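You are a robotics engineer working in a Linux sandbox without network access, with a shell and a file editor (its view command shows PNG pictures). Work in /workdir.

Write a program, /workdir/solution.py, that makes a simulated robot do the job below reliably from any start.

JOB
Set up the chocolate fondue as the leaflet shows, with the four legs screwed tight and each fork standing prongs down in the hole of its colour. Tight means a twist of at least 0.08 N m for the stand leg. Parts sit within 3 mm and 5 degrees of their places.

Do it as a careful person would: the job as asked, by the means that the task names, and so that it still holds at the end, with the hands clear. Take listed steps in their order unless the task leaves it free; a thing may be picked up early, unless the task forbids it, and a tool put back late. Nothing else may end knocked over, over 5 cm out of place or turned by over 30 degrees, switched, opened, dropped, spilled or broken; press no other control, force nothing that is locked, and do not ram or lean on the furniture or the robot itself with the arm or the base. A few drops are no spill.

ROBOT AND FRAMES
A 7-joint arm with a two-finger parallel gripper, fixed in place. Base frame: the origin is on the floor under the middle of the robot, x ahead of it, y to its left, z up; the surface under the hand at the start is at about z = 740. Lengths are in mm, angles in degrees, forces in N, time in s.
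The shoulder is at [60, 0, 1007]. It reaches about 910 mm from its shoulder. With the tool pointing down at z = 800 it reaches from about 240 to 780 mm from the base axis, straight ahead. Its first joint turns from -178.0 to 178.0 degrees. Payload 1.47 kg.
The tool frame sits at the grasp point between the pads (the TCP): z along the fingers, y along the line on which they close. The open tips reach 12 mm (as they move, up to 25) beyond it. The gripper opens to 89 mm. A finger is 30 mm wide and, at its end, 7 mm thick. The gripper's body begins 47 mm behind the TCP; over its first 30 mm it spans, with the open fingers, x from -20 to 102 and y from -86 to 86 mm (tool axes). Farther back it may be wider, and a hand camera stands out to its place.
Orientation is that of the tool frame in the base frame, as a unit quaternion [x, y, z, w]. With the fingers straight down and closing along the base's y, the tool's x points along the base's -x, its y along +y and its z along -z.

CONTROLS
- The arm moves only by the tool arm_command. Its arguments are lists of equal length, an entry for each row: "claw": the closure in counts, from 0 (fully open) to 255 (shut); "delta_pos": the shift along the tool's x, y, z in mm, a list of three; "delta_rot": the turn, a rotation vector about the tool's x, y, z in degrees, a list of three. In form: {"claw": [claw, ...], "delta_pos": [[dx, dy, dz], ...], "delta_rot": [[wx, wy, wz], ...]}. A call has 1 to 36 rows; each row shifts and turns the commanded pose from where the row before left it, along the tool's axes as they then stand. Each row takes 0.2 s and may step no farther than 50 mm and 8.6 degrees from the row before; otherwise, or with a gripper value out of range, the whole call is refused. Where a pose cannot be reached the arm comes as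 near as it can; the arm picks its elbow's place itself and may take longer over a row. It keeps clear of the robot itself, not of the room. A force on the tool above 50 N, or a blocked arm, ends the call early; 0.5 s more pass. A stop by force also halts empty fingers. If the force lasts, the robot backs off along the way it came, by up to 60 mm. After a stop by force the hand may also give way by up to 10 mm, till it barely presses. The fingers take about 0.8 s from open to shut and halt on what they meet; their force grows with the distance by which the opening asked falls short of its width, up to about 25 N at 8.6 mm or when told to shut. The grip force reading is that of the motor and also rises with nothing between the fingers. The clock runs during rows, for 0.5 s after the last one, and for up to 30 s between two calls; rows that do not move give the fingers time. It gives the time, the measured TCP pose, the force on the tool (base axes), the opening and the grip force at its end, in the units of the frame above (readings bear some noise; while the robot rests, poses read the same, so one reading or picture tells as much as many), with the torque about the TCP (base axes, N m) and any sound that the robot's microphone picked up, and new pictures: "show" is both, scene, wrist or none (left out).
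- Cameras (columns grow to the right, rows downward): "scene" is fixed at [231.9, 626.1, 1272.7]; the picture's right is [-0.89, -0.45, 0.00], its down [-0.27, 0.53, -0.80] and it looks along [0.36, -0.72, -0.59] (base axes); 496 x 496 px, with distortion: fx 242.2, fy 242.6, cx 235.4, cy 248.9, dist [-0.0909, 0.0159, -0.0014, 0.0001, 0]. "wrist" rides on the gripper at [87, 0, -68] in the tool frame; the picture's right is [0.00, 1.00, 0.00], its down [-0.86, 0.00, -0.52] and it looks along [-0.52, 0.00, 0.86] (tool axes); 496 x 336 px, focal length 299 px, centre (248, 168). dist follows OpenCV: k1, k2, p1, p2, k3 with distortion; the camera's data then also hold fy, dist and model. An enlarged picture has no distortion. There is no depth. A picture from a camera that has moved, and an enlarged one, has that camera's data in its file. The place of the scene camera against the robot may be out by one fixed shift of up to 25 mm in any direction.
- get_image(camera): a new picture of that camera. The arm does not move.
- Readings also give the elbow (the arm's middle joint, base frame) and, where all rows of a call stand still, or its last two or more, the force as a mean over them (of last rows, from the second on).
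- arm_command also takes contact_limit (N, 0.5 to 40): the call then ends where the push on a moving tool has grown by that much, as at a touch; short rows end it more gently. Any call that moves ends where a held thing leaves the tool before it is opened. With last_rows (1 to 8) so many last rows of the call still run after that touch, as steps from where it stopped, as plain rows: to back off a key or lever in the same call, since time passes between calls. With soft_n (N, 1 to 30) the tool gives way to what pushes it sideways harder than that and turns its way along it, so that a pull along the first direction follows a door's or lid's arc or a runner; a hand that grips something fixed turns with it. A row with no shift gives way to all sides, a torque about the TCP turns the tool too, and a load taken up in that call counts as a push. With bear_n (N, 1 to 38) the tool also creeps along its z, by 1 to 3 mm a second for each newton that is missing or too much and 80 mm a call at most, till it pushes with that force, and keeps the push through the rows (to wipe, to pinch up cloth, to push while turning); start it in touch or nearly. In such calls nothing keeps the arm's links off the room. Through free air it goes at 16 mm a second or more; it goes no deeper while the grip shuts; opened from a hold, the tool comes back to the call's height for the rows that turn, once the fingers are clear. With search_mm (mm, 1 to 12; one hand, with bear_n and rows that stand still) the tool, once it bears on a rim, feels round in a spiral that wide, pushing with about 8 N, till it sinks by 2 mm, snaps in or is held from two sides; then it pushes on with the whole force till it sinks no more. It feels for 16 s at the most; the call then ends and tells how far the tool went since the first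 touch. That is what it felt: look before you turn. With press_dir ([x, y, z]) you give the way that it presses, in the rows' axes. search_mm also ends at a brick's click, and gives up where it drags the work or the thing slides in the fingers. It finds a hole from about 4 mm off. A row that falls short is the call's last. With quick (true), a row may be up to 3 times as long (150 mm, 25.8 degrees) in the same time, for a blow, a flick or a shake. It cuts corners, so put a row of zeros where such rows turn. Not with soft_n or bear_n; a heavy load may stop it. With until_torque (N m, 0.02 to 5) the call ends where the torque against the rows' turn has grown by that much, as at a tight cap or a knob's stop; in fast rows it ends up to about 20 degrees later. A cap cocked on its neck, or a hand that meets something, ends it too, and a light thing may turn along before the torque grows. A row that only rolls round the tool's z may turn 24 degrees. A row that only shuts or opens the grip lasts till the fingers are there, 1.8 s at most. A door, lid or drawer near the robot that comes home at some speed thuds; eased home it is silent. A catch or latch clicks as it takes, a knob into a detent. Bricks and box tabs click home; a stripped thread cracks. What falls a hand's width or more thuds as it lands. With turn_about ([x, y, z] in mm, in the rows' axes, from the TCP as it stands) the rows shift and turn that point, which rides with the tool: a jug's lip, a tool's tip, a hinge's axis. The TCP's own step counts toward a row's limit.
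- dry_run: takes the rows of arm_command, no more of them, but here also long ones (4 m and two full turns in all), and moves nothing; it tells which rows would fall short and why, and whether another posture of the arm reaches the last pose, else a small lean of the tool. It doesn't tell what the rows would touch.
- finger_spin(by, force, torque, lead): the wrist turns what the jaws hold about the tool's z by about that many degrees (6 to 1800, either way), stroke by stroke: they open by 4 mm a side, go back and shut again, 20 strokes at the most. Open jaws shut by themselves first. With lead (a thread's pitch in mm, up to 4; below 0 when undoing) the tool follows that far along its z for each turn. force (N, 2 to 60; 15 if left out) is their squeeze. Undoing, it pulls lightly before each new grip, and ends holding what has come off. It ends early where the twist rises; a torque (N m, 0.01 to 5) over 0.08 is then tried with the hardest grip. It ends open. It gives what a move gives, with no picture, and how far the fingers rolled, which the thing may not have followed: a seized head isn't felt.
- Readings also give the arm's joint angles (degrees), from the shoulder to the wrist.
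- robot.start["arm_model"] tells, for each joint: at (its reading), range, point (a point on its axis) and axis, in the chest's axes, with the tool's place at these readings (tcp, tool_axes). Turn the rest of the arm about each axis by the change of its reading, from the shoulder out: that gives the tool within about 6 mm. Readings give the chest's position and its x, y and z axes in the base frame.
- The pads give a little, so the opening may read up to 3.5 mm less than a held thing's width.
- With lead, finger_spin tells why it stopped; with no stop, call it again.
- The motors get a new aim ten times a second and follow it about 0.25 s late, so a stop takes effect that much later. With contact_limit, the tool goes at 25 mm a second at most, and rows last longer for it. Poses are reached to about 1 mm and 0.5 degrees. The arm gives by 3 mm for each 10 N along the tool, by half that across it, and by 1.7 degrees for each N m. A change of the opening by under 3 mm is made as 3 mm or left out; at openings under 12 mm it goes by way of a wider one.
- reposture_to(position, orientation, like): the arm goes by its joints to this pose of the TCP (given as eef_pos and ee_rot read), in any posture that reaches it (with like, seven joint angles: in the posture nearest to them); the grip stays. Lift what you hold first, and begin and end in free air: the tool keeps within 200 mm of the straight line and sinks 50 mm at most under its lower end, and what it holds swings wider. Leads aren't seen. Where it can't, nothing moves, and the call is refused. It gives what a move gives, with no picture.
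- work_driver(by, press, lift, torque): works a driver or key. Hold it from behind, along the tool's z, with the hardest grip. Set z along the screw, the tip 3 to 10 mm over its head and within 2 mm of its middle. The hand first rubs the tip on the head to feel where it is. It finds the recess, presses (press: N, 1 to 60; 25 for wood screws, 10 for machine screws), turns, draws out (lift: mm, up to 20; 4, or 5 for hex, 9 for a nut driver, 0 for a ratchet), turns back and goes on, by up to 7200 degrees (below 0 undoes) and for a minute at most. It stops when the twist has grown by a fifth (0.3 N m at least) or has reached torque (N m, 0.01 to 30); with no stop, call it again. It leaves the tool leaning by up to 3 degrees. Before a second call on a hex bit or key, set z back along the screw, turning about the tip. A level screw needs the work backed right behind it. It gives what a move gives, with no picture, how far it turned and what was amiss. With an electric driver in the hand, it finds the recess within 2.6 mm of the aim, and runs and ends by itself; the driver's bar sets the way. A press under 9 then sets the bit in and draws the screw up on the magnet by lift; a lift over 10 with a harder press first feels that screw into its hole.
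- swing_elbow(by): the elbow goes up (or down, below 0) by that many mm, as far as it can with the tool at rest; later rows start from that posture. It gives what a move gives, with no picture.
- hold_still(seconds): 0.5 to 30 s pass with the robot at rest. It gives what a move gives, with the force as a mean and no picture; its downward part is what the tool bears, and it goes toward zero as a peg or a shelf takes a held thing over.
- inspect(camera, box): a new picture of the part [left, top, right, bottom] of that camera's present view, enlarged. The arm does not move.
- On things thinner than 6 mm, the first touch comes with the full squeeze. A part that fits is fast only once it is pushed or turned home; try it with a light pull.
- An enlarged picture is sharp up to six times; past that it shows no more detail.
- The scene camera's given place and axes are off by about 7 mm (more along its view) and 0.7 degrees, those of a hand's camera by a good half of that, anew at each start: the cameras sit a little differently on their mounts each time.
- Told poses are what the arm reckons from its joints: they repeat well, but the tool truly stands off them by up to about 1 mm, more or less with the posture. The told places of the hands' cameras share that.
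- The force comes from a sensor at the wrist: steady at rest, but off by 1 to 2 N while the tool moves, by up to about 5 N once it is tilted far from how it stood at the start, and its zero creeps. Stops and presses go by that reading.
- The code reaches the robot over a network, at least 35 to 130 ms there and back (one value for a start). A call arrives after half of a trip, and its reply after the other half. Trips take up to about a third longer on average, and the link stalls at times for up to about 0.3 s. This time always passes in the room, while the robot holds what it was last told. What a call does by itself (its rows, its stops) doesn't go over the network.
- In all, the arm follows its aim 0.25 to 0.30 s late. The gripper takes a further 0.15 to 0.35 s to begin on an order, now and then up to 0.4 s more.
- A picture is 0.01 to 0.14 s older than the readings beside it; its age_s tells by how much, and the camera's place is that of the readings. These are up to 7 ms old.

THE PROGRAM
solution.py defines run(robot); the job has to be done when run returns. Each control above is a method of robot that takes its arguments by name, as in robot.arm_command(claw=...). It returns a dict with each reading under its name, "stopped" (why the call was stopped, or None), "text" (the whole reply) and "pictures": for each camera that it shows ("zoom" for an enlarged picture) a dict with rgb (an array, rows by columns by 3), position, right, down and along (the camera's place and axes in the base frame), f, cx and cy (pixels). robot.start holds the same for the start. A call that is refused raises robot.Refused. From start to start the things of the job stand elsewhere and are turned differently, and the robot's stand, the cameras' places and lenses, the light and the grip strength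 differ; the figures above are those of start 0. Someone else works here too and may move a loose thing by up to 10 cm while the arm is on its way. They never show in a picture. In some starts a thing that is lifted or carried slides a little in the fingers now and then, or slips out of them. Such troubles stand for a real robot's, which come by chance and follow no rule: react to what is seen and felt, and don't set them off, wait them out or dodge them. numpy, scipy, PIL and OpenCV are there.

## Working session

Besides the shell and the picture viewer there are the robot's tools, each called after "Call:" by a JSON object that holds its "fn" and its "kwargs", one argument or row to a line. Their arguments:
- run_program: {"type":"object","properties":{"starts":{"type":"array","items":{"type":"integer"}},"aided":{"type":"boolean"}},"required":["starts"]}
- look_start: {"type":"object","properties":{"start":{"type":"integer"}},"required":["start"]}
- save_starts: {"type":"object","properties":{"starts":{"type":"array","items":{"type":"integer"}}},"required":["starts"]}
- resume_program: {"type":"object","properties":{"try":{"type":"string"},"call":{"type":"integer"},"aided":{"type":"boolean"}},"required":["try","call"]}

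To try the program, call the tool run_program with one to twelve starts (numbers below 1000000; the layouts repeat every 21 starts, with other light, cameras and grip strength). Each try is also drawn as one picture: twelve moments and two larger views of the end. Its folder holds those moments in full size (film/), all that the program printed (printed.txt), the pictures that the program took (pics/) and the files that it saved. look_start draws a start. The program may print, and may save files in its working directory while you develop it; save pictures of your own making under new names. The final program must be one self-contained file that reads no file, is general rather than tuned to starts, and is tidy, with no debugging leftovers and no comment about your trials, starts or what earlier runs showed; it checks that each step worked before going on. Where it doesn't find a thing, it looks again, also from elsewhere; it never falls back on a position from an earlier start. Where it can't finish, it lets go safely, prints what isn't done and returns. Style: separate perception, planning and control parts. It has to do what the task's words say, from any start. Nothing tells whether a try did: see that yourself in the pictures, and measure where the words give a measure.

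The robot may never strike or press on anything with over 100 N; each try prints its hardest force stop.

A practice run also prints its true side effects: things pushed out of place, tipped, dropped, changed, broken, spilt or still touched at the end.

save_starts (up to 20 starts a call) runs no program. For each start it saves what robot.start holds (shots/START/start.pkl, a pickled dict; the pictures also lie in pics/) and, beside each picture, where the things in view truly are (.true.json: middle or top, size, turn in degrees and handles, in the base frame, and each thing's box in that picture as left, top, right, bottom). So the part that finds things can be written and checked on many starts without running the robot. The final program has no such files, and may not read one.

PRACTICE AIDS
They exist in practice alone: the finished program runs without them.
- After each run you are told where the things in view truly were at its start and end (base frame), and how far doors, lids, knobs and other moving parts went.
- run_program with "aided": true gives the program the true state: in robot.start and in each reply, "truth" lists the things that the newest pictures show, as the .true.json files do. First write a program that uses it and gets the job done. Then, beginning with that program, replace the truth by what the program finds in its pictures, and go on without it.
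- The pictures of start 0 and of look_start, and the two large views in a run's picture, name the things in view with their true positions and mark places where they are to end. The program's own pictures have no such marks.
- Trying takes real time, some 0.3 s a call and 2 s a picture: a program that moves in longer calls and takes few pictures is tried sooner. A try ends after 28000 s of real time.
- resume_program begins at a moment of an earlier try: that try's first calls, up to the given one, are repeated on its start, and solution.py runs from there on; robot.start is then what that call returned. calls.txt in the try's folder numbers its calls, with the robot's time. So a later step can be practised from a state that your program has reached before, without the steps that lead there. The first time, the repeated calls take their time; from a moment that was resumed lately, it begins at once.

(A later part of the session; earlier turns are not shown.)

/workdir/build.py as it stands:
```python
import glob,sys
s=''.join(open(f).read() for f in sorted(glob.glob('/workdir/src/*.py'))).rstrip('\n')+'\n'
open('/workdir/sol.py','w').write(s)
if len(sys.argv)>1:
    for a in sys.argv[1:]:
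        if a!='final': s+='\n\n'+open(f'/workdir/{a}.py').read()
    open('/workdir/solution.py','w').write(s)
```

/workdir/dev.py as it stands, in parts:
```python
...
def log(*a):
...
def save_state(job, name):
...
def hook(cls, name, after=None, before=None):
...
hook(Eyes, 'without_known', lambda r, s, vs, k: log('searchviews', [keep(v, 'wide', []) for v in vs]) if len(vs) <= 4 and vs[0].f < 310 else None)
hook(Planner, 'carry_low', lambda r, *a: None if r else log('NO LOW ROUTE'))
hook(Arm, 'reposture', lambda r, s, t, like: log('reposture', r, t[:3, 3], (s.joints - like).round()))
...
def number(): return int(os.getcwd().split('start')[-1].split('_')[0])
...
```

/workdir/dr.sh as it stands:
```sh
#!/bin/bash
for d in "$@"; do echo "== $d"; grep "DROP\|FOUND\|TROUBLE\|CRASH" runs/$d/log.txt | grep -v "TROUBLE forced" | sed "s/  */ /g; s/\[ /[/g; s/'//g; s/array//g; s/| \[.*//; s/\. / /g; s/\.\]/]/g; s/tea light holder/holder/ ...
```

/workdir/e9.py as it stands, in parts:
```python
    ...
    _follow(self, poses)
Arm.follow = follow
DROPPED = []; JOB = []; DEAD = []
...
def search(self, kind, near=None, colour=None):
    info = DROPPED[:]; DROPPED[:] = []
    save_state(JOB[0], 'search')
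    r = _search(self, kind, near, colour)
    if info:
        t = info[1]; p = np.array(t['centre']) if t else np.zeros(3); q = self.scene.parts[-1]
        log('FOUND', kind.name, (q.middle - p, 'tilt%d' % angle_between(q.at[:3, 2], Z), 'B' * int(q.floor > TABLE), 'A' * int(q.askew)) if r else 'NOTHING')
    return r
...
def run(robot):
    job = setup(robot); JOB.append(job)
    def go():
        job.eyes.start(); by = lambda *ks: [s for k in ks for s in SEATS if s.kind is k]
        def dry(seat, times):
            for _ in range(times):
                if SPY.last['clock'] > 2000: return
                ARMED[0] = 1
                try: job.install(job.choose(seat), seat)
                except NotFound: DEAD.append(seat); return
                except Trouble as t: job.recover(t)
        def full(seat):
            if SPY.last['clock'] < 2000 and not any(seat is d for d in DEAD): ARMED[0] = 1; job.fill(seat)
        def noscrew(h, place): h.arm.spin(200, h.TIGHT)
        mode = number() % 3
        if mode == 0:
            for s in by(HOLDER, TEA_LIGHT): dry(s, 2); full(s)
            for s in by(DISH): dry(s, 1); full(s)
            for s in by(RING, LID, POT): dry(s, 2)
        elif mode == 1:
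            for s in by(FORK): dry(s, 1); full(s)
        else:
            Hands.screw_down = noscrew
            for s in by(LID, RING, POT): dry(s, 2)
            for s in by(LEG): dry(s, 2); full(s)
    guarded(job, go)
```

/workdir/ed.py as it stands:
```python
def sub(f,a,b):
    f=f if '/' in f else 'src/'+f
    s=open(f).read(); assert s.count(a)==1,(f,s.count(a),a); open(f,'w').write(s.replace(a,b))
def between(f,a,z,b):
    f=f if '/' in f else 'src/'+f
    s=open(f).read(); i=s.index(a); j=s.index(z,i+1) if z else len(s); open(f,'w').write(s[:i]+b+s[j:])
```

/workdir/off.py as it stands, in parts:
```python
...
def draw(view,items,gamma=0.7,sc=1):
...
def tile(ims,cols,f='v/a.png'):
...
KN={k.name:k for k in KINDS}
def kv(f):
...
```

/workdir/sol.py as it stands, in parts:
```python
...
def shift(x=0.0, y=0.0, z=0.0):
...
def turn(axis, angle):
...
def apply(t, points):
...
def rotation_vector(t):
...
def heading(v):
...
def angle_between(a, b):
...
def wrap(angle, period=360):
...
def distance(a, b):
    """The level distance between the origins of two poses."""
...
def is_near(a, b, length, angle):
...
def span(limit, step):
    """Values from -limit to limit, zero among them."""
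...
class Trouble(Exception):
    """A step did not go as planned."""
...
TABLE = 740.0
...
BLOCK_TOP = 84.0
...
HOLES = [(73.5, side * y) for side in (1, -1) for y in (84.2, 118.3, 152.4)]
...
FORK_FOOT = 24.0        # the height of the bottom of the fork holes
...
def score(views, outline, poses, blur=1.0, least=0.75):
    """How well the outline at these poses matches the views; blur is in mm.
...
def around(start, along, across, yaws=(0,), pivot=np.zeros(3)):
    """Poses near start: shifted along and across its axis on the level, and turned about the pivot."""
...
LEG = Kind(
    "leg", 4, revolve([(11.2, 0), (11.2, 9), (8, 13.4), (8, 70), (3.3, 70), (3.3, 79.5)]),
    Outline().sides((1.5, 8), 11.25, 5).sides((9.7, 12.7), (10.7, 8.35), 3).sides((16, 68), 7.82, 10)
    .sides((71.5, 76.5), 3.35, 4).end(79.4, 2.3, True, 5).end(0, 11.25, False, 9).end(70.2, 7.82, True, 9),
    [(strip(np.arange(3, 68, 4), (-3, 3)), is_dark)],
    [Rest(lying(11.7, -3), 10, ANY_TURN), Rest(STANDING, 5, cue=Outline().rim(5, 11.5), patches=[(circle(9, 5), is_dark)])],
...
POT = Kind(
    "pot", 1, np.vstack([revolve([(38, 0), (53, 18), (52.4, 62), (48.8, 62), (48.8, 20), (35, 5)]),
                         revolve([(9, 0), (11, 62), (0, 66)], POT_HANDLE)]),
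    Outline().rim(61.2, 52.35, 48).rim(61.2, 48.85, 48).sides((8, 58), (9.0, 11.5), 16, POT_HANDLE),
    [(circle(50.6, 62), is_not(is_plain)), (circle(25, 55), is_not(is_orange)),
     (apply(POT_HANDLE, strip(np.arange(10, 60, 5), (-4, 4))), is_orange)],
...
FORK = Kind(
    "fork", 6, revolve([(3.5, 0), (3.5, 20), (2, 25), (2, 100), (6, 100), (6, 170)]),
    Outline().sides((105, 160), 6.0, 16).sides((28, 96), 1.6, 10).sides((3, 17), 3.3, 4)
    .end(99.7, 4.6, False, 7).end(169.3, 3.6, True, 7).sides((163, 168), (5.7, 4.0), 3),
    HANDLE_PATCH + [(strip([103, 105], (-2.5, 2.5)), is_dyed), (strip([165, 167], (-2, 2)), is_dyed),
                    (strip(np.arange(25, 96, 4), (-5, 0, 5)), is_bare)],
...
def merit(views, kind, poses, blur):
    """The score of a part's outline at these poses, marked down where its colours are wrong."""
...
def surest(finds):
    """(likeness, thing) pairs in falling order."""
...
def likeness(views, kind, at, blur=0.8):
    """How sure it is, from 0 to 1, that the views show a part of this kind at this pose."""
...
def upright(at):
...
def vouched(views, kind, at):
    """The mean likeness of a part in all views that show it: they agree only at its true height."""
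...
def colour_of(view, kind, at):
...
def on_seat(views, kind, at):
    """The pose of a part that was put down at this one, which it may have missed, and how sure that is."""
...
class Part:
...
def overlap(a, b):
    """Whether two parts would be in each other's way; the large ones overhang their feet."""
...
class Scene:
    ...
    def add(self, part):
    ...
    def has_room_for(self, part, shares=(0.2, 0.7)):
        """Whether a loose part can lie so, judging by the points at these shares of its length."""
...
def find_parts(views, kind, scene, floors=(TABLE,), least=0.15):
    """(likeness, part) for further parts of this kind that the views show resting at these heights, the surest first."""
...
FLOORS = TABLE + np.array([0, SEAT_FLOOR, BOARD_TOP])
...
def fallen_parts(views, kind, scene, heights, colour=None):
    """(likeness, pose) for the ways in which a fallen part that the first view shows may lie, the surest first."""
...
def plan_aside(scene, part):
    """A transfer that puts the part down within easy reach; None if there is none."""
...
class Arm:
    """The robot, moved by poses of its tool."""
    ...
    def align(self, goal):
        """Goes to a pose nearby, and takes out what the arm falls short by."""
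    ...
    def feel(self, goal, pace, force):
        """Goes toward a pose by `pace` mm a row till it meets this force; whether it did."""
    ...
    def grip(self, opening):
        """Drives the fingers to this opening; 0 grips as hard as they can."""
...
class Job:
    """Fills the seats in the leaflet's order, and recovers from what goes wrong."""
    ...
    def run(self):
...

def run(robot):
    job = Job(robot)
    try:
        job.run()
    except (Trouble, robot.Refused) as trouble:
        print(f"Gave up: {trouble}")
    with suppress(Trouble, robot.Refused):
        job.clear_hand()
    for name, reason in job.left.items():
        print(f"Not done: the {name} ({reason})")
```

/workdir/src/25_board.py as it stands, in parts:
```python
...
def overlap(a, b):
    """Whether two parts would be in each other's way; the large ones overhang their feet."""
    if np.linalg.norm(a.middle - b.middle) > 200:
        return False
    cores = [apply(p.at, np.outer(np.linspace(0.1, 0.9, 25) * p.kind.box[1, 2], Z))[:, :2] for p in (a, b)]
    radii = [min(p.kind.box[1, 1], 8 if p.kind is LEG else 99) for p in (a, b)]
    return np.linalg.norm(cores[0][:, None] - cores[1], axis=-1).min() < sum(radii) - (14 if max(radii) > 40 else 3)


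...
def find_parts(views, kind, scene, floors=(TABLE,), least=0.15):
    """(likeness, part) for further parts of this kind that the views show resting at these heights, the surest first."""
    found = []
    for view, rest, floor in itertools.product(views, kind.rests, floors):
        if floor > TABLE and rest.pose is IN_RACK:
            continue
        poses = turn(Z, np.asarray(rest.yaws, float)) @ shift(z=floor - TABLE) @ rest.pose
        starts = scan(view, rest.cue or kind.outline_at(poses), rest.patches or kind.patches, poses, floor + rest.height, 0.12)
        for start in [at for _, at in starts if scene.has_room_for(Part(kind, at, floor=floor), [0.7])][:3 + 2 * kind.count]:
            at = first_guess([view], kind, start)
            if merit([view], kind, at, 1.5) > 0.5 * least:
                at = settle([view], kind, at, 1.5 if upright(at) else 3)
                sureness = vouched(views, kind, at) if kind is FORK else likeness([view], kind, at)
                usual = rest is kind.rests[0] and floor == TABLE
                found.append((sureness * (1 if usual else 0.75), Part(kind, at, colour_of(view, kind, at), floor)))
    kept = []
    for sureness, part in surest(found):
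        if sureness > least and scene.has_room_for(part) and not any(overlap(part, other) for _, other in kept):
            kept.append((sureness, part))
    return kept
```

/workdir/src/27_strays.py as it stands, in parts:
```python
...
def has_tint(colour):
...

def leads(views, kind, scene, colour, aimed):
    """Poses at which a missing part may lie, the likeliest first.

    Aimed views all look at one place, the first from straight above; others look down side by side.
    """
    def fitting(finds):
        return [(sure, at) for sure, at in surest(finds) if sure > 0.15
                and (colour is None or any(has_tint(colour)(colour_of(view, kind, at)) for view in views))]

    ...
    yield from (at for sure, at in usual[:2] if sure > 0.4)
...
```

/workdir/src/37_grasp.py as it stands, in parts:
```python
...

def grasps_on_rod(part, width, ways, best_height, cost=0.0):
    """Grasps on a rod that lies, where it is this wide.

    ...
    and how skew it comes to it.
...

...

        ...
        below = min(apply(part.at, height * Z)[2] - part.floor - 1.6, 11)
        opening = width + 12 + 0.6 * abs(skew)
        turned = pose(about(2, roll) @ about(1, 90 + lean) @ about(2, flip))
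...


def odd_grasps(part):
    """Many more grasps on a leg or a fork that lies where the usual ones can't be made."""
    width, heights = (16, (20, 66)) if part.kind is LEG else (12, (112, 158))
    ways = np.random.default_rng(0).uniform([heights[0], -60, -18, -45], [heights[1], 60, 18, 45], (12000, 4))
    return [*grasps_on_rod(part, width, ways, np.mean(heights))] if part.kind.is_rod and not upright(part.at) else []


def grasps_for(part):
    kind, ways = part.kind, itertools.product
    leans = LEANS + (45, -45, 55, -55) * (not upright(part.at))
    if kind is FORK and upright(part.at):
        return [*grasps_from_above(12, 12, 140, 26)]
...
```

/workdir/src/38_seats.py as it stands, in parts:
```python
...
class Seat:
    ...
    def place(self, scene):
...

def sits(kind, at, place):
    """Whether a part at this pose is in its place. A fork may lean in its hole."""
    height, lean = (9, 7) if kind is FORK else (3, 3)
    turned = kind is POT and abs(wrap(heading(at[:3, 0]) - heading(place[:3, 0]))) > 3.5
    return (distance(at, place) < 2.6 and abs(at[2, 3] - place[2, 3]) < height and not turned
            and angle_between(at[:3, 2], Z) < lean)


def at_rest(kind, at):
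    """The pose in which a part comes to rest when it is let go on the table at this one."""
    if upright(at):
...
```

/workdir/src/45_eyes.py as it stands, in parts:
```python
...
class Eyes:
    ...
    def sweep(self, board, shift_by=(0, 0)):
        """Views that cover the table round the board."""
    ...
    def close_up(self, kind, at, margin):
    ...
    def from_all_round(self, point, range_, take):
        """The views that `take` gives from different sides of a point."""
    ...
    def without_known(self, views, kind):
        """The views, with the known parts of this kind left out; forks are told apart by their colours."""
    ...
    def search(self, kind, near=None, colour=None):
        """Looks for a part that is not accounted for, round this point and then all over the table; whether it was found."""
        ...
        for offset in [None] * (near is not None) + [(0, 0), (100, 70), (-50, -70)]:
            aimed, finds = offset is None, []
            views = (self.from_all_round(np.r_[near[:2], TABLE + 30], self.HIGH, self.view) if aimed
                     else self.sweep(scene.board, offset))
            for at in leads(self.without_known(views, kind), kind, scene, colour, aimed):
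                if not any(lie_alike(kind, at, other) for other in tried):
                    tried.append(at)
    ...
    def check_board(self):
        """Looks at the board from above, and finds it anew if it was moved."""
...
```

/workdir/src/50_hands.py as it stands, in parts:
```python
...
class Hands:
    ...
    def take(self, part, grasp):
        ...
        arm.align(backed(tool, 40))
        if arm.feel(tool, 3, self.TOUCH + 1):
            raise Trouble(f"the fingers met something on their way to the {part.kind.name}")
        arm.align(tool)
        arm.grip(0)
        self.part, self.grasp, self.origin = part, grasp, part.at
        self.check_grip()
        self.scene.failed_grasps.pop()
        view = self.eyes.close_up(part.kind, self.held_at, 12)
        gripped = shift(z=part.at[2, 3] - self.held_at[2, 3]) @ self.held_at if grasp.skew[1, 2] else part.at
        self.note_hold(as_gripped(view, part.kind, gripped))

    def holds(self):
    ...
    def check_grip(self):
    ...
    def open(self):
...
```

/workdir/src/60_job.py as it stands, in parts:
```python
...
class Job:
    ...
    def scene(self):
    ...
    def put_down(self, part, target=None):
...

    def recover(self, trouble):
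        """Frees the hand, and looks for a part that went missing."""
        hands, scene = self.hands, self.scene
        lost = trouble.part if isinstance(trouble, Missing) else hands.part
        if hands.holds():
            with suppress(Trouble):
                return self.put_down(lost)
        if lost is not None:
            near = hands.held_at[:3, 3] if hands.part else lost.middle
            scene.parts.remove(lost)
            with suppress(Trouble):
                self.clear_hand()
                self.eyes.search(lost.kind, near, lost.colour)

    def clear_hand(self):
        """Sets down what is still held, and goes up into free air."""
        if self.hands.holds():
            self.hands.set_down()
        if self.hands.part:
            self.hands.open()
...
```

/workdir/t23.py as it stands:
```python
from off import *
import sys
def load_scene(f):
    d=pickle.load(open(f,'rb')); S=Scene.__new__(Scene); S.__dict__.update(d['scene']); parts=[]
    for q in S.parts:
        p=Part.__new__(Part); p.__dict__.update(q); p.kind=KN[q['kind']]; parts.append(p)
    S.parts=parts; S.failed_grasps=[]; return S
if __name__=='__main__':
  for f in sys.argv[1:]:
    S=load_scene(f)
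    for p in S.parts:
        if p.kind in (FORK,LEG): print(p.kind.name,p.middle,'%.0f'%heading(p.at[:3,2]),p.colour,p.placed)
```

View /workdir/v/a.png

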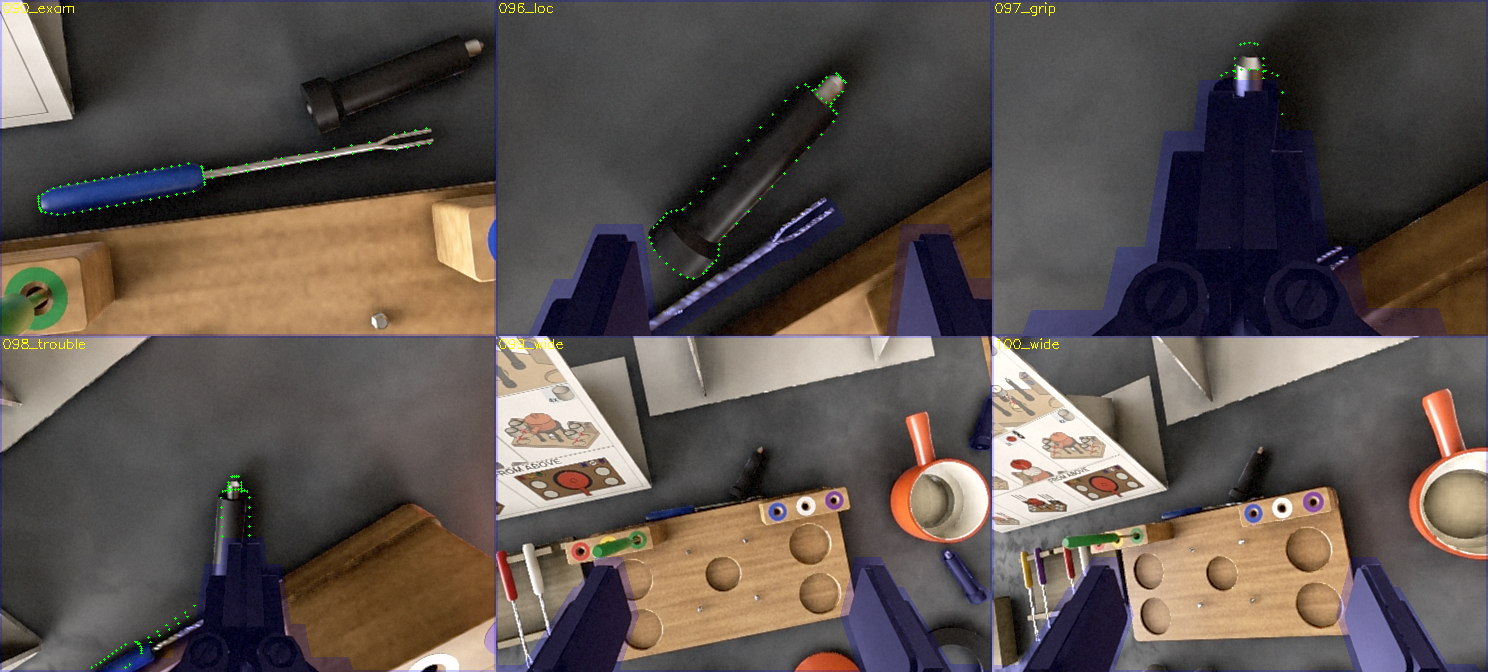

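```bash
cd /workdir && ls runs/024_start148/*.state; cat > t48.py <<'EOF'
from off import *
from t23 import load_scene
d='runs/024_start148/'; S=load_scene(d+'s521.state') if os.path.exists(d+'s521.state') else load_scene(sorted(glob.glob(d+'s52*.state'))[0])
F=lambda n:kv(glob.glob(d+'v%03d_*'%n)[0]); k=LEG
W=[F(i) for i in (99,100,101,102)]
print([(p.kind.name,p.middle) for p in S.parts if p.kind in (LEG,FORK)])
for s,p in find_parts(W[:1],k,S,FLOORS[::2],least=.05): print('usual %.2f'%s,p.middle,p.at[:3,2])
for s,a in fallen_parts(W,k,S,(15,)): print('fallen %.2f'%s,apply(a,k.middle),a[:3,2])
at=shift(678,396,740)@turn(Z,-5)@shift(x=-40,z=-740)@LEG.rests[0].pose
P=around(at,span(20,2),span(20,2),span(60,4),k.middle); at=P[np.argmax(merit(W,k,P,1.5))]; print(apply(at,k.middle),at[:3,2],[(round(float(score([v],k.outline,at,1)),2),round(float(merit([v],k,at,1)),2)) for v in W],S.has_room_for(Part(k,at)),[p.kind.name for p in S.parts if overlap(p,Part(k,at))])
tile([draw(v,[(k.outline,at)],sc=1.5) for v in W],2)
EOF
python3 t48.py
```

```text
runs/024_start148/s1038.state
runs/024_start148/s1070.state
runs/024_start148/s119.state
runs/024_start148/s151.state
runs/024_start148/s316.state
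runs/024_start148/s472.state
runs/024_start148/s504.state
runs/024_start148/s525.state
runs/024_start148/s898.state
runs/024_start148/s91.state
[('fork', array([257.95, 634.09, 764.  ])), ('fork', array([341.91, 557.04, 764.  ])), ('fork', array([369.16, 531.55, 764.  ])), ('fork', array([286.16, 608.52, 764.  ])), ('leg', array([720.24,  55.92, 749.62])), ('leg', array([ 691.49, -136.81,  749.62])), ('leg', array([924.23, 145.31, 749.62])), ('fork', array([535.17, 453.1 , 850.32])), ('fork', array([608.54, 427.34, 752.86]))]
usual 0.22 [860.09 155.61 749.62] [-0.35  0.94 -0.05]
usual 0.21 [681.89 227.06 749.62] [ 0.74  0.67 -0.05]
usual 0.21 [650.29 331.52 801.75] [0. 0. 1.]
usual 0.18 [834.47 221.45 749.62] [ 0.84  0.54 -0.05]
usual 0.12 [712.15 308.24 749.62] [ 0.58 -0.81 -0.05]
usual 0.05 [674.03 356.5  779.75] [0. 0. 1.]
fallen 0.17 [605.76 528.84 747.85] [-0.63 -0.78  0.  ]
fallen 0.10 [843.17 167.9  793.14] [ 0.44 -0.85 -0.3 ]
fallen 0.09 [389.34 559.52 781.06] [0.77 0.17 0.61]
fallen 0.06 [327.61 528.02 761.97] [-0.71 -0.7  -0.04]
fallen 0.05 [393.18 534.15 762.43] [ 0.67  0.74 -0.06]
fallen 0.04 [815.24 229.95 794.44] [-0.9  -0.39  0.19]
fallen 0.04 [733.7  634.94 739.9 ] [-0.75 -0.62 -0.21]
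[677.35 392.04 749.62] [ 1.    0.05 -0.05] [(0.19, 0.19), (0.28, 0.28), (0.17, 0.16), (0.2, 0.16)] False ['fork']
```

View /workdir/v/a.png

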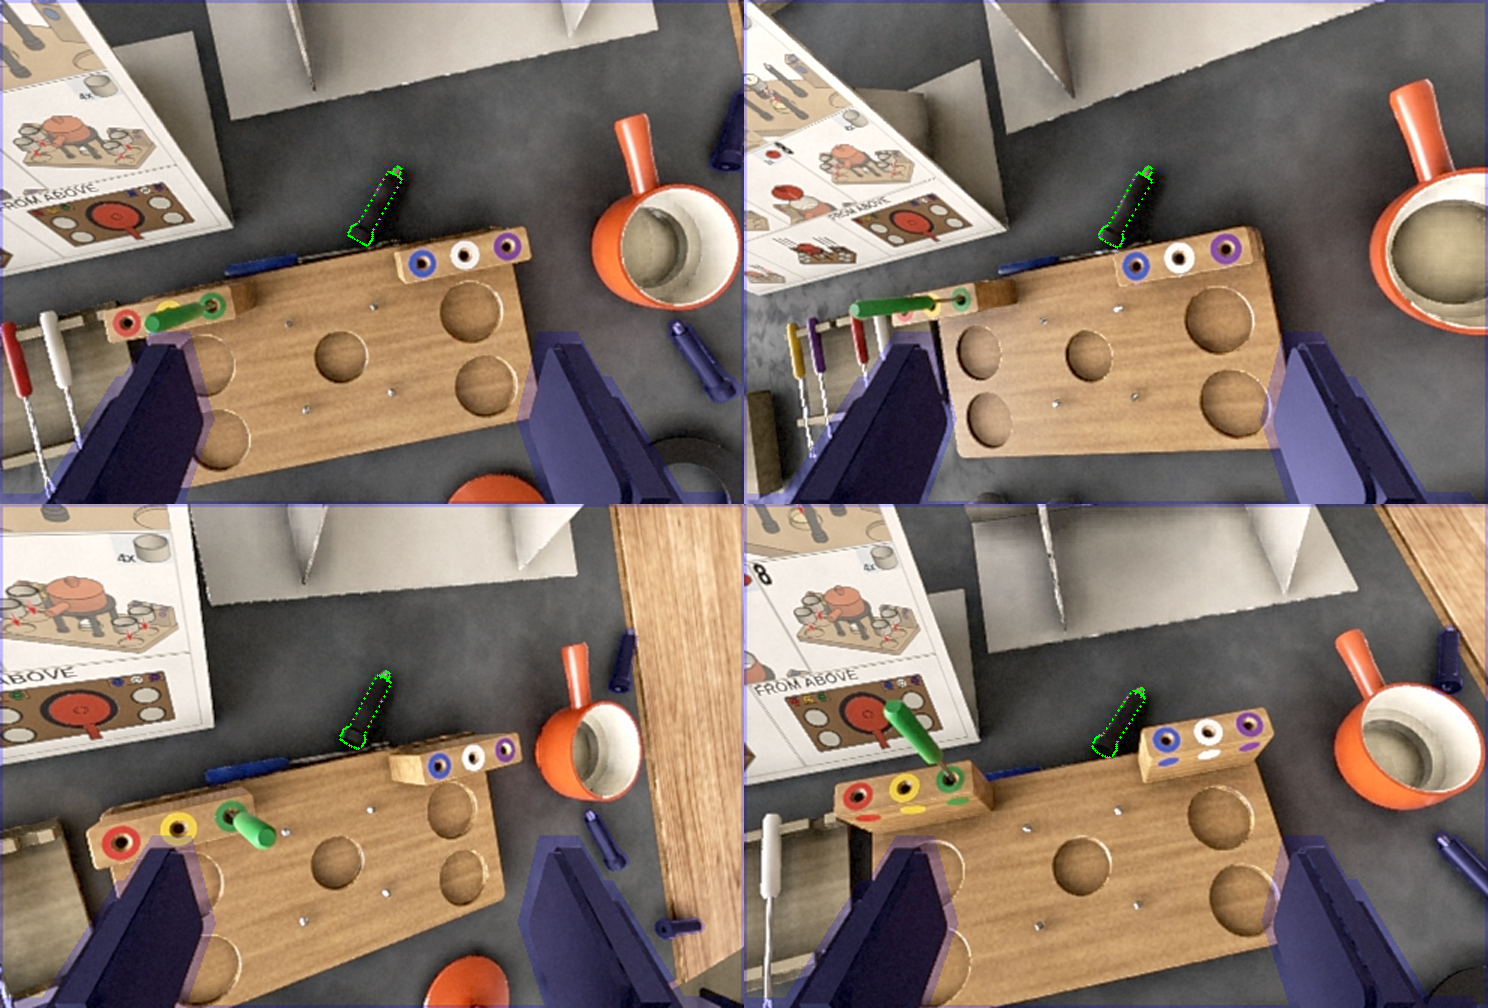

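```bash
cd /workdir && grep -h "FREE" runs/0*/log.txt | cut -c1-100 | head; grep -l FREE runs/0*/log.txt; grep -h "TROUBLE" runs/02[0124]*/log.txt | sed 's/^ *[0-9]* *[0-9.]* TROUBLE //; s/ |.*//; s/front\|back\|left\|right\|inner\|middle\|outer//g; s/  */ /g' | sort | uniq -c | sort -rn | head -40; W=260 ./dr.sh 024_start{138,140,141,143,144,147,149,150} | grep -v "^$"
```

```text
 377  811.9 lowered -4.6 FREE [ 66.  52. -11.  86. -30. 102. 150.]
 462 1038.7 lowered -2.3 FREE [ 31.  16. -11. 133.   4.  32. 125.]
 492 1096.3 lowered -3.5 FREE [ 65.  51. -11.  87. -30. 100. 151.]
 403  931.4 lowered -2.7 FREE [ -2.  24.   1. 107.  -1.  49.   1.]
 294  702.5 lowered -1.8 FREE [ 43.  32.  20.  97. -13.  54.   9.]
 377  834.9 lowered -3.8 FREE [ 47.  24.   3. 119. -22.  58. 151.]
 429  938.2 lowered -3.8 FREE [ 64.  55.   2.  80. -38. 107. 154.]
1836 3596.0 lowered -3.6 FREE [ 50.  55. -21.  94. -89.  85. 148.]
 658 1201.7 lowered -2.0 FREE [-27.  14. -24. 128.  10.  38. -14.]
1320 2130.5 lowered -4.4 FREE [-12.  30.  24. 110. -18.  43.   6.]
runs/018_start105/log.txt
runs/018_start107/log.txt
runs/018_start110/log.txt
runs/018_start117/log.txt
runs/018_start122/log.txt
runs/020_start106/log.txt
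runs/020_start117/log.txt
runs/022_start134/log.txt
runs/024_start142/log.txt
runs/024_start145/log.txt
runs/024_start148/log.txt
    139 forced drop
     22 no fork was found
     18 there is no room to take it
     14 the ring's sockets don't show
     12 the leg does not go in
     12 the fork does not go in
      7 the lid does not sit 
      6 the arm was stopped: stopped in row 5: the held thing the tool; the commanded pose is now the measured one
      5 the fork is not where it was
      5 the fork can't be taken so that it goes in
      5 the fingers met something on their way to the leg
      5 the dish is not where it was
      5 the dish does not go in
      3 the arm was stopped: stopped in row 11: the held thing the tool; the commanded pose is now the measured one
      2 the tea light holder does not sit 
      2 the ring is not in the grip
      2 the pot is not where it was
      2 the pot does not sit 
      2 the leg was moved
      2 the leg is not where it was
      2 the fork is not in the grip
      2 the fingers met something on their way to the fork
      2 the arm was stopped: stopped in row 10: the held thing the tool; the commanded pose is now the measured one
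      2 no pot was found
      1 the tea light is not in the grip
      1 the tea light holder is not in the grip
      1 the tea light holder does not go in
      1 the lid is not where it was
      1 the leg is not in the grip
      1 the leg does not screw down
      1 the fingers met something on their way to the pot
      1 the fingers met something on their way to the dish
      1 the dish was moved
      1 the dish is not in the grip
      1 the dish does not sit 
      1 the arm was stopped: stopped in row 9: the held thing the tool; the commanded pose is now the measured one
      1 the arm was stopped: stopped in row 8: the held thing the tool; the commanded pose is now the measured one
      1 the arm was stopped: stopped in row 3: the held thing the tool; the commanded pose is now the measured one
      1 the arm was stopped: stopped in row 18: the held thing the tool; the commanded pose is now the measured one
      1 no tea light was found
== 024_start138
86 holder low 40 tilt0 0 (([-30.3, 16.7, 34 ]), tilt, 12, [760.0, 788.0]) | F(([-0.1, -0.4, -0 ]), tilt11, B, A)
140 holder low 15 tilt0 0 (([1.8, -0.1, 8 ]), tilt, 0, [740.0, 756.0]) | CRASH ~^^^^^^^^^^
== 024_start140
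89 lid low 171 tilt0 0 (([-15.4, -12.3, 48 ]), tilt, 7, [759.0, 817.0]) | F(([-0.8, -0 , 1.7]), tilt6, B, A)
145 lid low 44 tilt0 1 (([32 , 7.1, 38 ]), tilt, 26, [727.0, 828.0]) | F(([-0.5, -0.4, 1.6]), tilt25, , A)
210 ring low 30 tilt0 0 (([6.5, -21.5, 7 ]), tilt, 0, [740.0, 754.0]) | CRASH ~^^^^^^^^^^
== 024_start141
84 holder low 40 tilt0 0 (([-36.4, 14.1, 30 ]), tilt, 0, [762.0, 778.0]) | F(([-1.6, -0.4, -0.5]), tilt6, B, A)
140 holder low 14 tilt0 0 (([-0.3, -0.7, 8 ]), tilt, 0, [740.0, 756.0]) | CRASH ~^^^^^^^^^^
== 024_start143
84 lid low 151 tilt0 0 (([-27.5, -0.3, 46 ]), tilt, 9, [754.0, 819.0]) | F(([1.8, -0.1, 0.5]), tilt9, B, A)
140 lid low 15 tilt0 0 (([-6.2, 2.4, 20 ]), tilt, 0, [740.0, 781.0]) | CRASH ~^^^^^^^^^^
== 024_start144
83 holder low 12 tilt0 0 (([-44 , 16.8, 8 ]), tilt, 0, [740.0, 756.0]) | CRASH ~^^^^^^^^^^
== 024_start147
89 holder low 41 tilt0 0 (([-55.1, 4.2, 19 ]), tilt, 34, [736.0, 782.0]) | F(([-0.1, -1 , -0.6]), tilt33, , A)
146 holder low 12 tilt0 0 (([16.2, -36.8, 8 ]), tilt, 0, [740.0, 756.0]) | CRASH ~^^^^^^^^^^
== 024_start149
92 lid low 180 tilt0 0 (([0.2, -0.1, 43 ]), tilt, 0, [762.0, 803.0]) | F(([0.6, -0.8, -1 ]), tilt0, B)
148 lid low 152 tilt0 0 (([2.2, 30.3, 43 ]), tilt, 1, [762.0, 805.0]) | F(([0.7, -1.4, -1 ]), tilt0, B)
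213 ring low 12 tilt0 0 (([-11 , -21.7, 7 ]), tilt, 0, [740.0, 754.0]) | CRASH ~^^^^^^^^^^
== 024_start150
90 holder low 35 tilt0 0 (([-0.1, 0.2, 24 ]), tilt, 0, [756.0, 772.0]) | F(([0.4, 0.3, -0.2]), tilt0, B) | CRASH ~^^^^^^^^^^
```

```bash
cd /workdir && cat > p.py <<'EOF'
from ed import *
sub('25_board.py','''    """Whether two parts would be in each other's way; the large ones overhang their feet."""
    if np.linalg.norm(a.middle - b.middle) > 200:''','''    """Whether two parts would be in each other's way; the large ones overhang their feet, and rods may cross."""
    if np.linalg.norm(a.middle - b.middle) > 200 or {a.kind, b.kind} == {LEG, FORK}:''')
between('38_seats.py','def sits(','def at_rest(','''def sits(kind, at, place):
    """Whether a part at this pose is in its place. A fork may lean in its hole."""
    lean, height = angle_between(at[:3, 2], Z), abs(at[2, 3] - place[2, 3])
    if kind is FORK:
        return distance(at @ shift(z=BLOCK_TOP - FORK_FOOT), place) < 6 and height < 12 and lean < 8
    turned = kind is POT and abs(wrap(heading(at[:3, 0]) - heading(place[:3, 0]))) > 3.5
    return distance(at, place) < 2.6 and height < 3 and lean < 3 and not turned


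''')
sub('50_hands.py','''        if arm.feel(tool, 3, self.TOUCH + 1):
            raise Trouble(f"the fingers met something on their way to the {part.kind.name}")
        arm.align(tool)
        arm.grip(0)
        self.part, self.grasp, self.origin = part, grasp, part.at
        self.check_grip()
        self.scene.failed_grasps.pop()
        view = self.eyes.close_up(part.kind, self.held_at, 12)
''','''        if arm.feel(tool, 3, self.TOUCH + 1):
            if not is_near(arm.tool, tool, 3.5, 2):
                raise Trouble(f"the fingers met something on their way to the {part.kind.name}")
            tool = shift(z=max(arm.tool[2, 3] - tool[2, 3], 0) + 0.8) @ tool
        arm.align(tool)
        arm.grip(0)
        self.part, self.grasp, self.origin = part, grasp, part.at
        view = self.eyes.close_up(part.kind, self.held_at, 12)
        self.check_grip()
        self.scene.failed_grasps.pop()
''')
between('60_job.py','    def recover(','    def clear_hand(','''    def recover(self, trouble):
        """Frees the hand, makes sure of the board and looks for a part that went missing."""
        hands = self.hands
        lost = trouble.part if isinstance(trouble, Missing) else hands.part
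        if hands.holds():
            with suppress(Trouble):
                self.put_down(lost)
                lost = None
        if lost is not None:
            near = apply(hands.held_at, lost.kind.middle) if hands.part else lost.middle
            self.scene.parts.remove(lost)
        with suppress(Trouble):
            self.clear_hand()
            self.eyes.check_board()
        if lost is not None:
            with suppress(Trouble):
                self.eyes.search(lost.kind, near, lost.colour)

''')
between('27_strays.py','def leads(',None,'''def leads(views, kind, scene, colour, aim=None):
    """Poses at which a missing part may lie, the likeliest first.

    The views look down side by side or else all at the point `aim`, the first from straight above.
    """
    def fitting(finds):
        finds = [(sure, at) for sure, at in finds if sure > 0.12
                 and (colour is None or any(has_tint(colour)(colour_of(view, kind, at)) for view in views))]
        return surest((sure * (1 if aim is None else np.exp(-np.linalg.norm((apply(at, kind.middle) - aim)[:2]) / 500)), at)
                      for sure, at in finds)

    scanned = views if aim is None or kind is LEG else views[:1]
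    usual = [(sure, part.at) for sure, part in find_parts(scanned, kind, scene, FLOORS[::2], 0.12)]
    yield from (at for sure, at in fitting(usual)[:2] if sure > 0.35)
    others = [on_seat(views, FORK, scene.board @ shift(x, y, FORK_FOOT))[::-1] for x, y in HOLES if kind is FORK]
    for view in views if aim is None else views[:1]:
        nearest = sorted(views, key=lambda other: np.linalg.norm(other.eye - view.eye))[:3 if aim is None else 4]
        others += fallen_parts(nearest, kind, scene, (15, 45) if aim is None else (15, 45, 80, 120, 155), colour)
    yield from (at for _, at in fitting(usual + others))
''')
sub('45_eyes.py','''            aimed, finds = offset is None, []
            views = (self.from_all_round(np.r_[near[:2], TABLE + 30], self.HIGH, self.view) if aimed
                     else self.sweep(scene.board, offset))
            for at in leads(self.without_known(views, kind), kind, scene, colour, aimed):
''','''            aim, finds = None if offset else np.r_[near[:2], TABLE + 30], []
            views = self.sweep(scene.board, offset) if offset else self.from_all_round(aim, self.HIGH, self.view)
            for at in leads(self.without_known(views, kind), kind, scene, colour, aim):
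''')
sub('25_board.py','sureness = vouched(views, kind, at) if kind is FORK else likeness([view], kind, at)','sureness = vouched(views, kind, at) if kind is FORK else likeness([view], kind, at)')
EOF
python3 p.py && python3 build.py && cat > t49.py <<'EOF'
# offline leads for the aimed views of every search; rank of the true one
from off import *
from t23 import load_scene
import re,sys
for d in sys.argv[2:]:
    d='runs/'+d+'/'; L=open(d+'log.txt').read().split('\n'); F=lambda n:kv(glob.glob(d+n+'_*')[0])
    for i,l in enumerate(L):
        if 'STATE search' not in l: continue
        call=int(l.split()[0]); S=load_scene(d+'s%d.state'%call); j=next((j for j in range(i,len(L)) if 'SEARCHED' in L[j]),None)
        if j is None or 'None' in L[j]: continue
        k=KN[re.search(r'SEARCHED ([a-z ]+?) [\[N]',L[j]).group(1)]; aim=np.array(re.search(r'\[([^]]*)\]',L[j]).group(1).split(),float)
        if sys.argv[1]!='all' and k.name not in sys.argv[1].split(','): continue
        m=next(m for m in L[i:j] if 'searchviews' in m); V=[F(n) for n in re.findall(r"'(v\d+)'",m)]; t0=time.time()
        T=[np.array(t['centre']) for t in V[0].truth if k.name.split()[-1] in t['name'] and not any(np.linalg.norm(q.middle-t['centre'])<6 for q in S.parts if q.kind is k)]
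        if k is LEG: T=[np.array([677,392,750])]
        colour=None
        if k is FORK:
            c=[c for c in S.hole_colours if not any(has_tint(c)(p.colour) for p in S.parts if p.kind is FORK)]; colour=c[-1] if c else None
        out=['%.0f'%min([np.linalg.norm(apply(at,k.middle)-t) for t in T]+[999]) for at in itertools.islice(leads(V,k,S,colour,aim),5)]
        print(d[-4:-1],call,k.name[-6:],' '.join(out),'%.0fs'%(time.time()-t0),flush=True)
EOF
python3 t49.py all 024_start{142,145} > o1.txt & python3 t49.py all 024_start{148,151,140,147} > o2.txt; wait; cat o1.txt o2.txt
```

```text
142 93 fork 2 79 10s
142 336 fork 3 84 10s
142 562 fork 3 4 170 81 69 13s
142 644 fork 3 101 234 201 166 14s
142 928 fork 4 9s
142 987 fork 4 9s
142 1072 fork  9s
142 1136 leg 112 126 75 98 146 19s
145 91 fork 3 3 3 10s
145 147 fork 2 10s
145 243 fork 18 3 18 8s
145 319 fork 2 9s
145 466 fork 2 2 2 186 9s
145 523 fork 3 4 3 190 221 13s
145 745 fork 3 2 3 8s
145 802 fork 5 3 5 8s
145 919 fork 18 18 204 230 324 11s
145 978 fork 2 220 179 121 221 11s
148 91 fork 18 3 18 10s
148 151 fork 2 3 11s
148 316 fork 29 9s
148 472 fork 19 19 9s
148 525 leg 0 228 110 84 165 18s
148 898 fork 2 2 3 228 241 11s
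148 1070 fork 3 4 21 11s
151 98 fork 2 9s
151 310 fork 1 10s
151 368 fork 3 3 11s
151 468 fork 3 18 44 75 265 11s
151 564 fork 7 2 2 7 102 11s
140 95 lid 3 3 4 1 5 16s
140 151 lid 2 2 2 2 5 14s
147 95 holder 110 110 109 4 110 7s
```

```bash
cd /workdir && grep "examined" runs/024_start147/log.txt | cut -c1-120; cat > p.py <<'EOF'
from ed import *
sub('37_grasp.py','def grasps_on_rod(part, width, ways, best_height, cost=0.0):','def grasps_on_rod(part, width, ways, best_height, cost=0.0, room=12.0):')
sub('37_grasp.py','opening = width + 12 + 0.6 * abs(skew)','opening = width + room + 0.6 * abs(skew)')
between('37_grasp.py','def odd_grasps(','def grasps_for(','''def odd_grasps(part):
    """Many more grasps on a leg or a fork that lies where the usual ones can't be made: skew, or with little room."""
    if not part.kind.is_rod or upright(part.at):
        return []
    width, heights = (16, (20, 66)) if part.kind is LEG else (12, (106, 164))
    ways = np.random.default_rng(0).uniform([heights[0], -60, -18, -45], [heights[1], 60, 18, 45], (12000, 4))
    return [*grasps_on_rod(part, width, ways, np.mean(heights)),
            *grasps_on_rod(part, width, ways[:3000] * [1, 1, 2.2, 0], np.mean(heights), cost=30, room=6.0)]


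''')
EOF
python3 p.py && python3 build.py && cat > t50.py <<'EOF'
from off import *
from t23 import load_scene
S=load_scene('runs/024_start148/s504.state'); S.parts=[p for p in S.parts if p.kind is not LEG]; f=S.parts[-1]
for x,y,yaw in [(108,0,90),(111,0,90),(114,0,90),(118,0,90),(122,0,90),(-108,0,90),(-112,0,90),(-116,0,90)]:
    f.at=S.board@shift(x,y,-TABLE)@turn(Z,yaw)@shift(x=-135)@FORK.rests[1].pose; t0=time.time(); p=plan_aside(S,f)
    print(x,p and (round(p.cost),p.grasp.opening,rotation_vector(p.grasp.skew)[0]),'%.0fs'%(time.time()-t0),flush=True)
EOF
python3 t50.py
```

```text
 122  215.8 examined tea light holder 0.83 [525.9 -12.  758.4] tilt33 A ['v014', 'v015', 'v016', 'v017'] T[holder [0.1 1
    hook(None, 'identified', lambda r, vs, k, at, sc: log('examined', k.name, '%.2f' % r[0], _pd(r[1]), [keep(v, 'exam',
108 None 8s
111 None 8s
114 (157, np.float64(18.0), np.float64(0.0)) 8s
118 (97, 24.0, np.float64(0.0)) 0s
122 (76, 24.0, np.float64(0.0)) 0s
-108 None 8s
-112 (162, np.float64(18.0), np.float64(0.0)) 10s
-116 (99, np.float64(18.0), np.float64(0.0)) 12s
```

```bash
cd /workdir && python3 - <<'EOF'
from ed import *
sub('./e9.py',"mode = number() % 3","mode = number() // 1000 - 1")
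s=open('e9.py').read().replace("Arm.follow = follow","if number() >= 1000: Arm.follow = follow").replace("def run(robot):\n    job","_full = run\ndef run(robot):\n    if number() < 1000: return _full(robot)\n    job").replace("    save_state(JOB[0], 'search')","    save_state(JOB[0], 'search') if JOB else None")
s=s.replace("_full = run\n","_full = run\n_init = Job.__init__\ndef init(s, r): _init(s, r); JOB[:] = [s]\nJob.__init__ = init\n").replace("; JOB.append(job)","")
open('e9.py','w').write(s)
sub('./dev.py',"hook(Planner, 'carry_low'","hook(Arm, 'feel', lambda r, s, goal, pace, force: log('met', (s.tool - goal)[:3, 3], s.force) if r and force == 5 else None)\nhook(Planner, 'carry_low'")
EOF
python3 build.py dev e6 e9 && mkdir -p /tmp/x_start1001 && cp solution.py /tmp/x_start1001/ && cd /tmp/x_start1001 && python3 -c "import solution; print('ok')"; cd /workdir; cat > undefined.py <<'EOF'
import ast,sys,builtins,symtable
src=open(sys.argv[1]).read(); top=symtable.symtable(src,'f','exec'); G={s.get_name() for s in top.get_symbols() if s.is_assigned() or s.is_imported() or s.is_namespace()}
used=set()
def walk(t):
    for s in t.get_symbols():
        if s.is_referenced() and (s.is_global() or t is top):
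            used.add(s.get_name())
            if s.get_name() not in G and not hasattr(builtins,s.get_name()): print('UNDEFINED',s.get_name(),'in',t.get_name())
    for c in t.get_children(): walk(c)
walk(top); print('unused globals:',sorted(G-used-{'run'}))
tree=ast.parse(src); attrs={n.attr for n in ast.walk(tree) if isinstance(n,ast.Attribute)}
print('unused methods:',[f.name for c in ast.walk(tree) if isinstance(c,ast.ClassDef) for f in c.body if isinstance(f,ast.FunctionDef) and f.name not in attrs and not f.name.startswith('__')])
EOF
python3 undefined.py sol.py; python3 undefined.py solution.py | grep UNDEF
```

```text
ok
unused globals: ['BOARD_MARKS', 'corner']
unused methods: []
```

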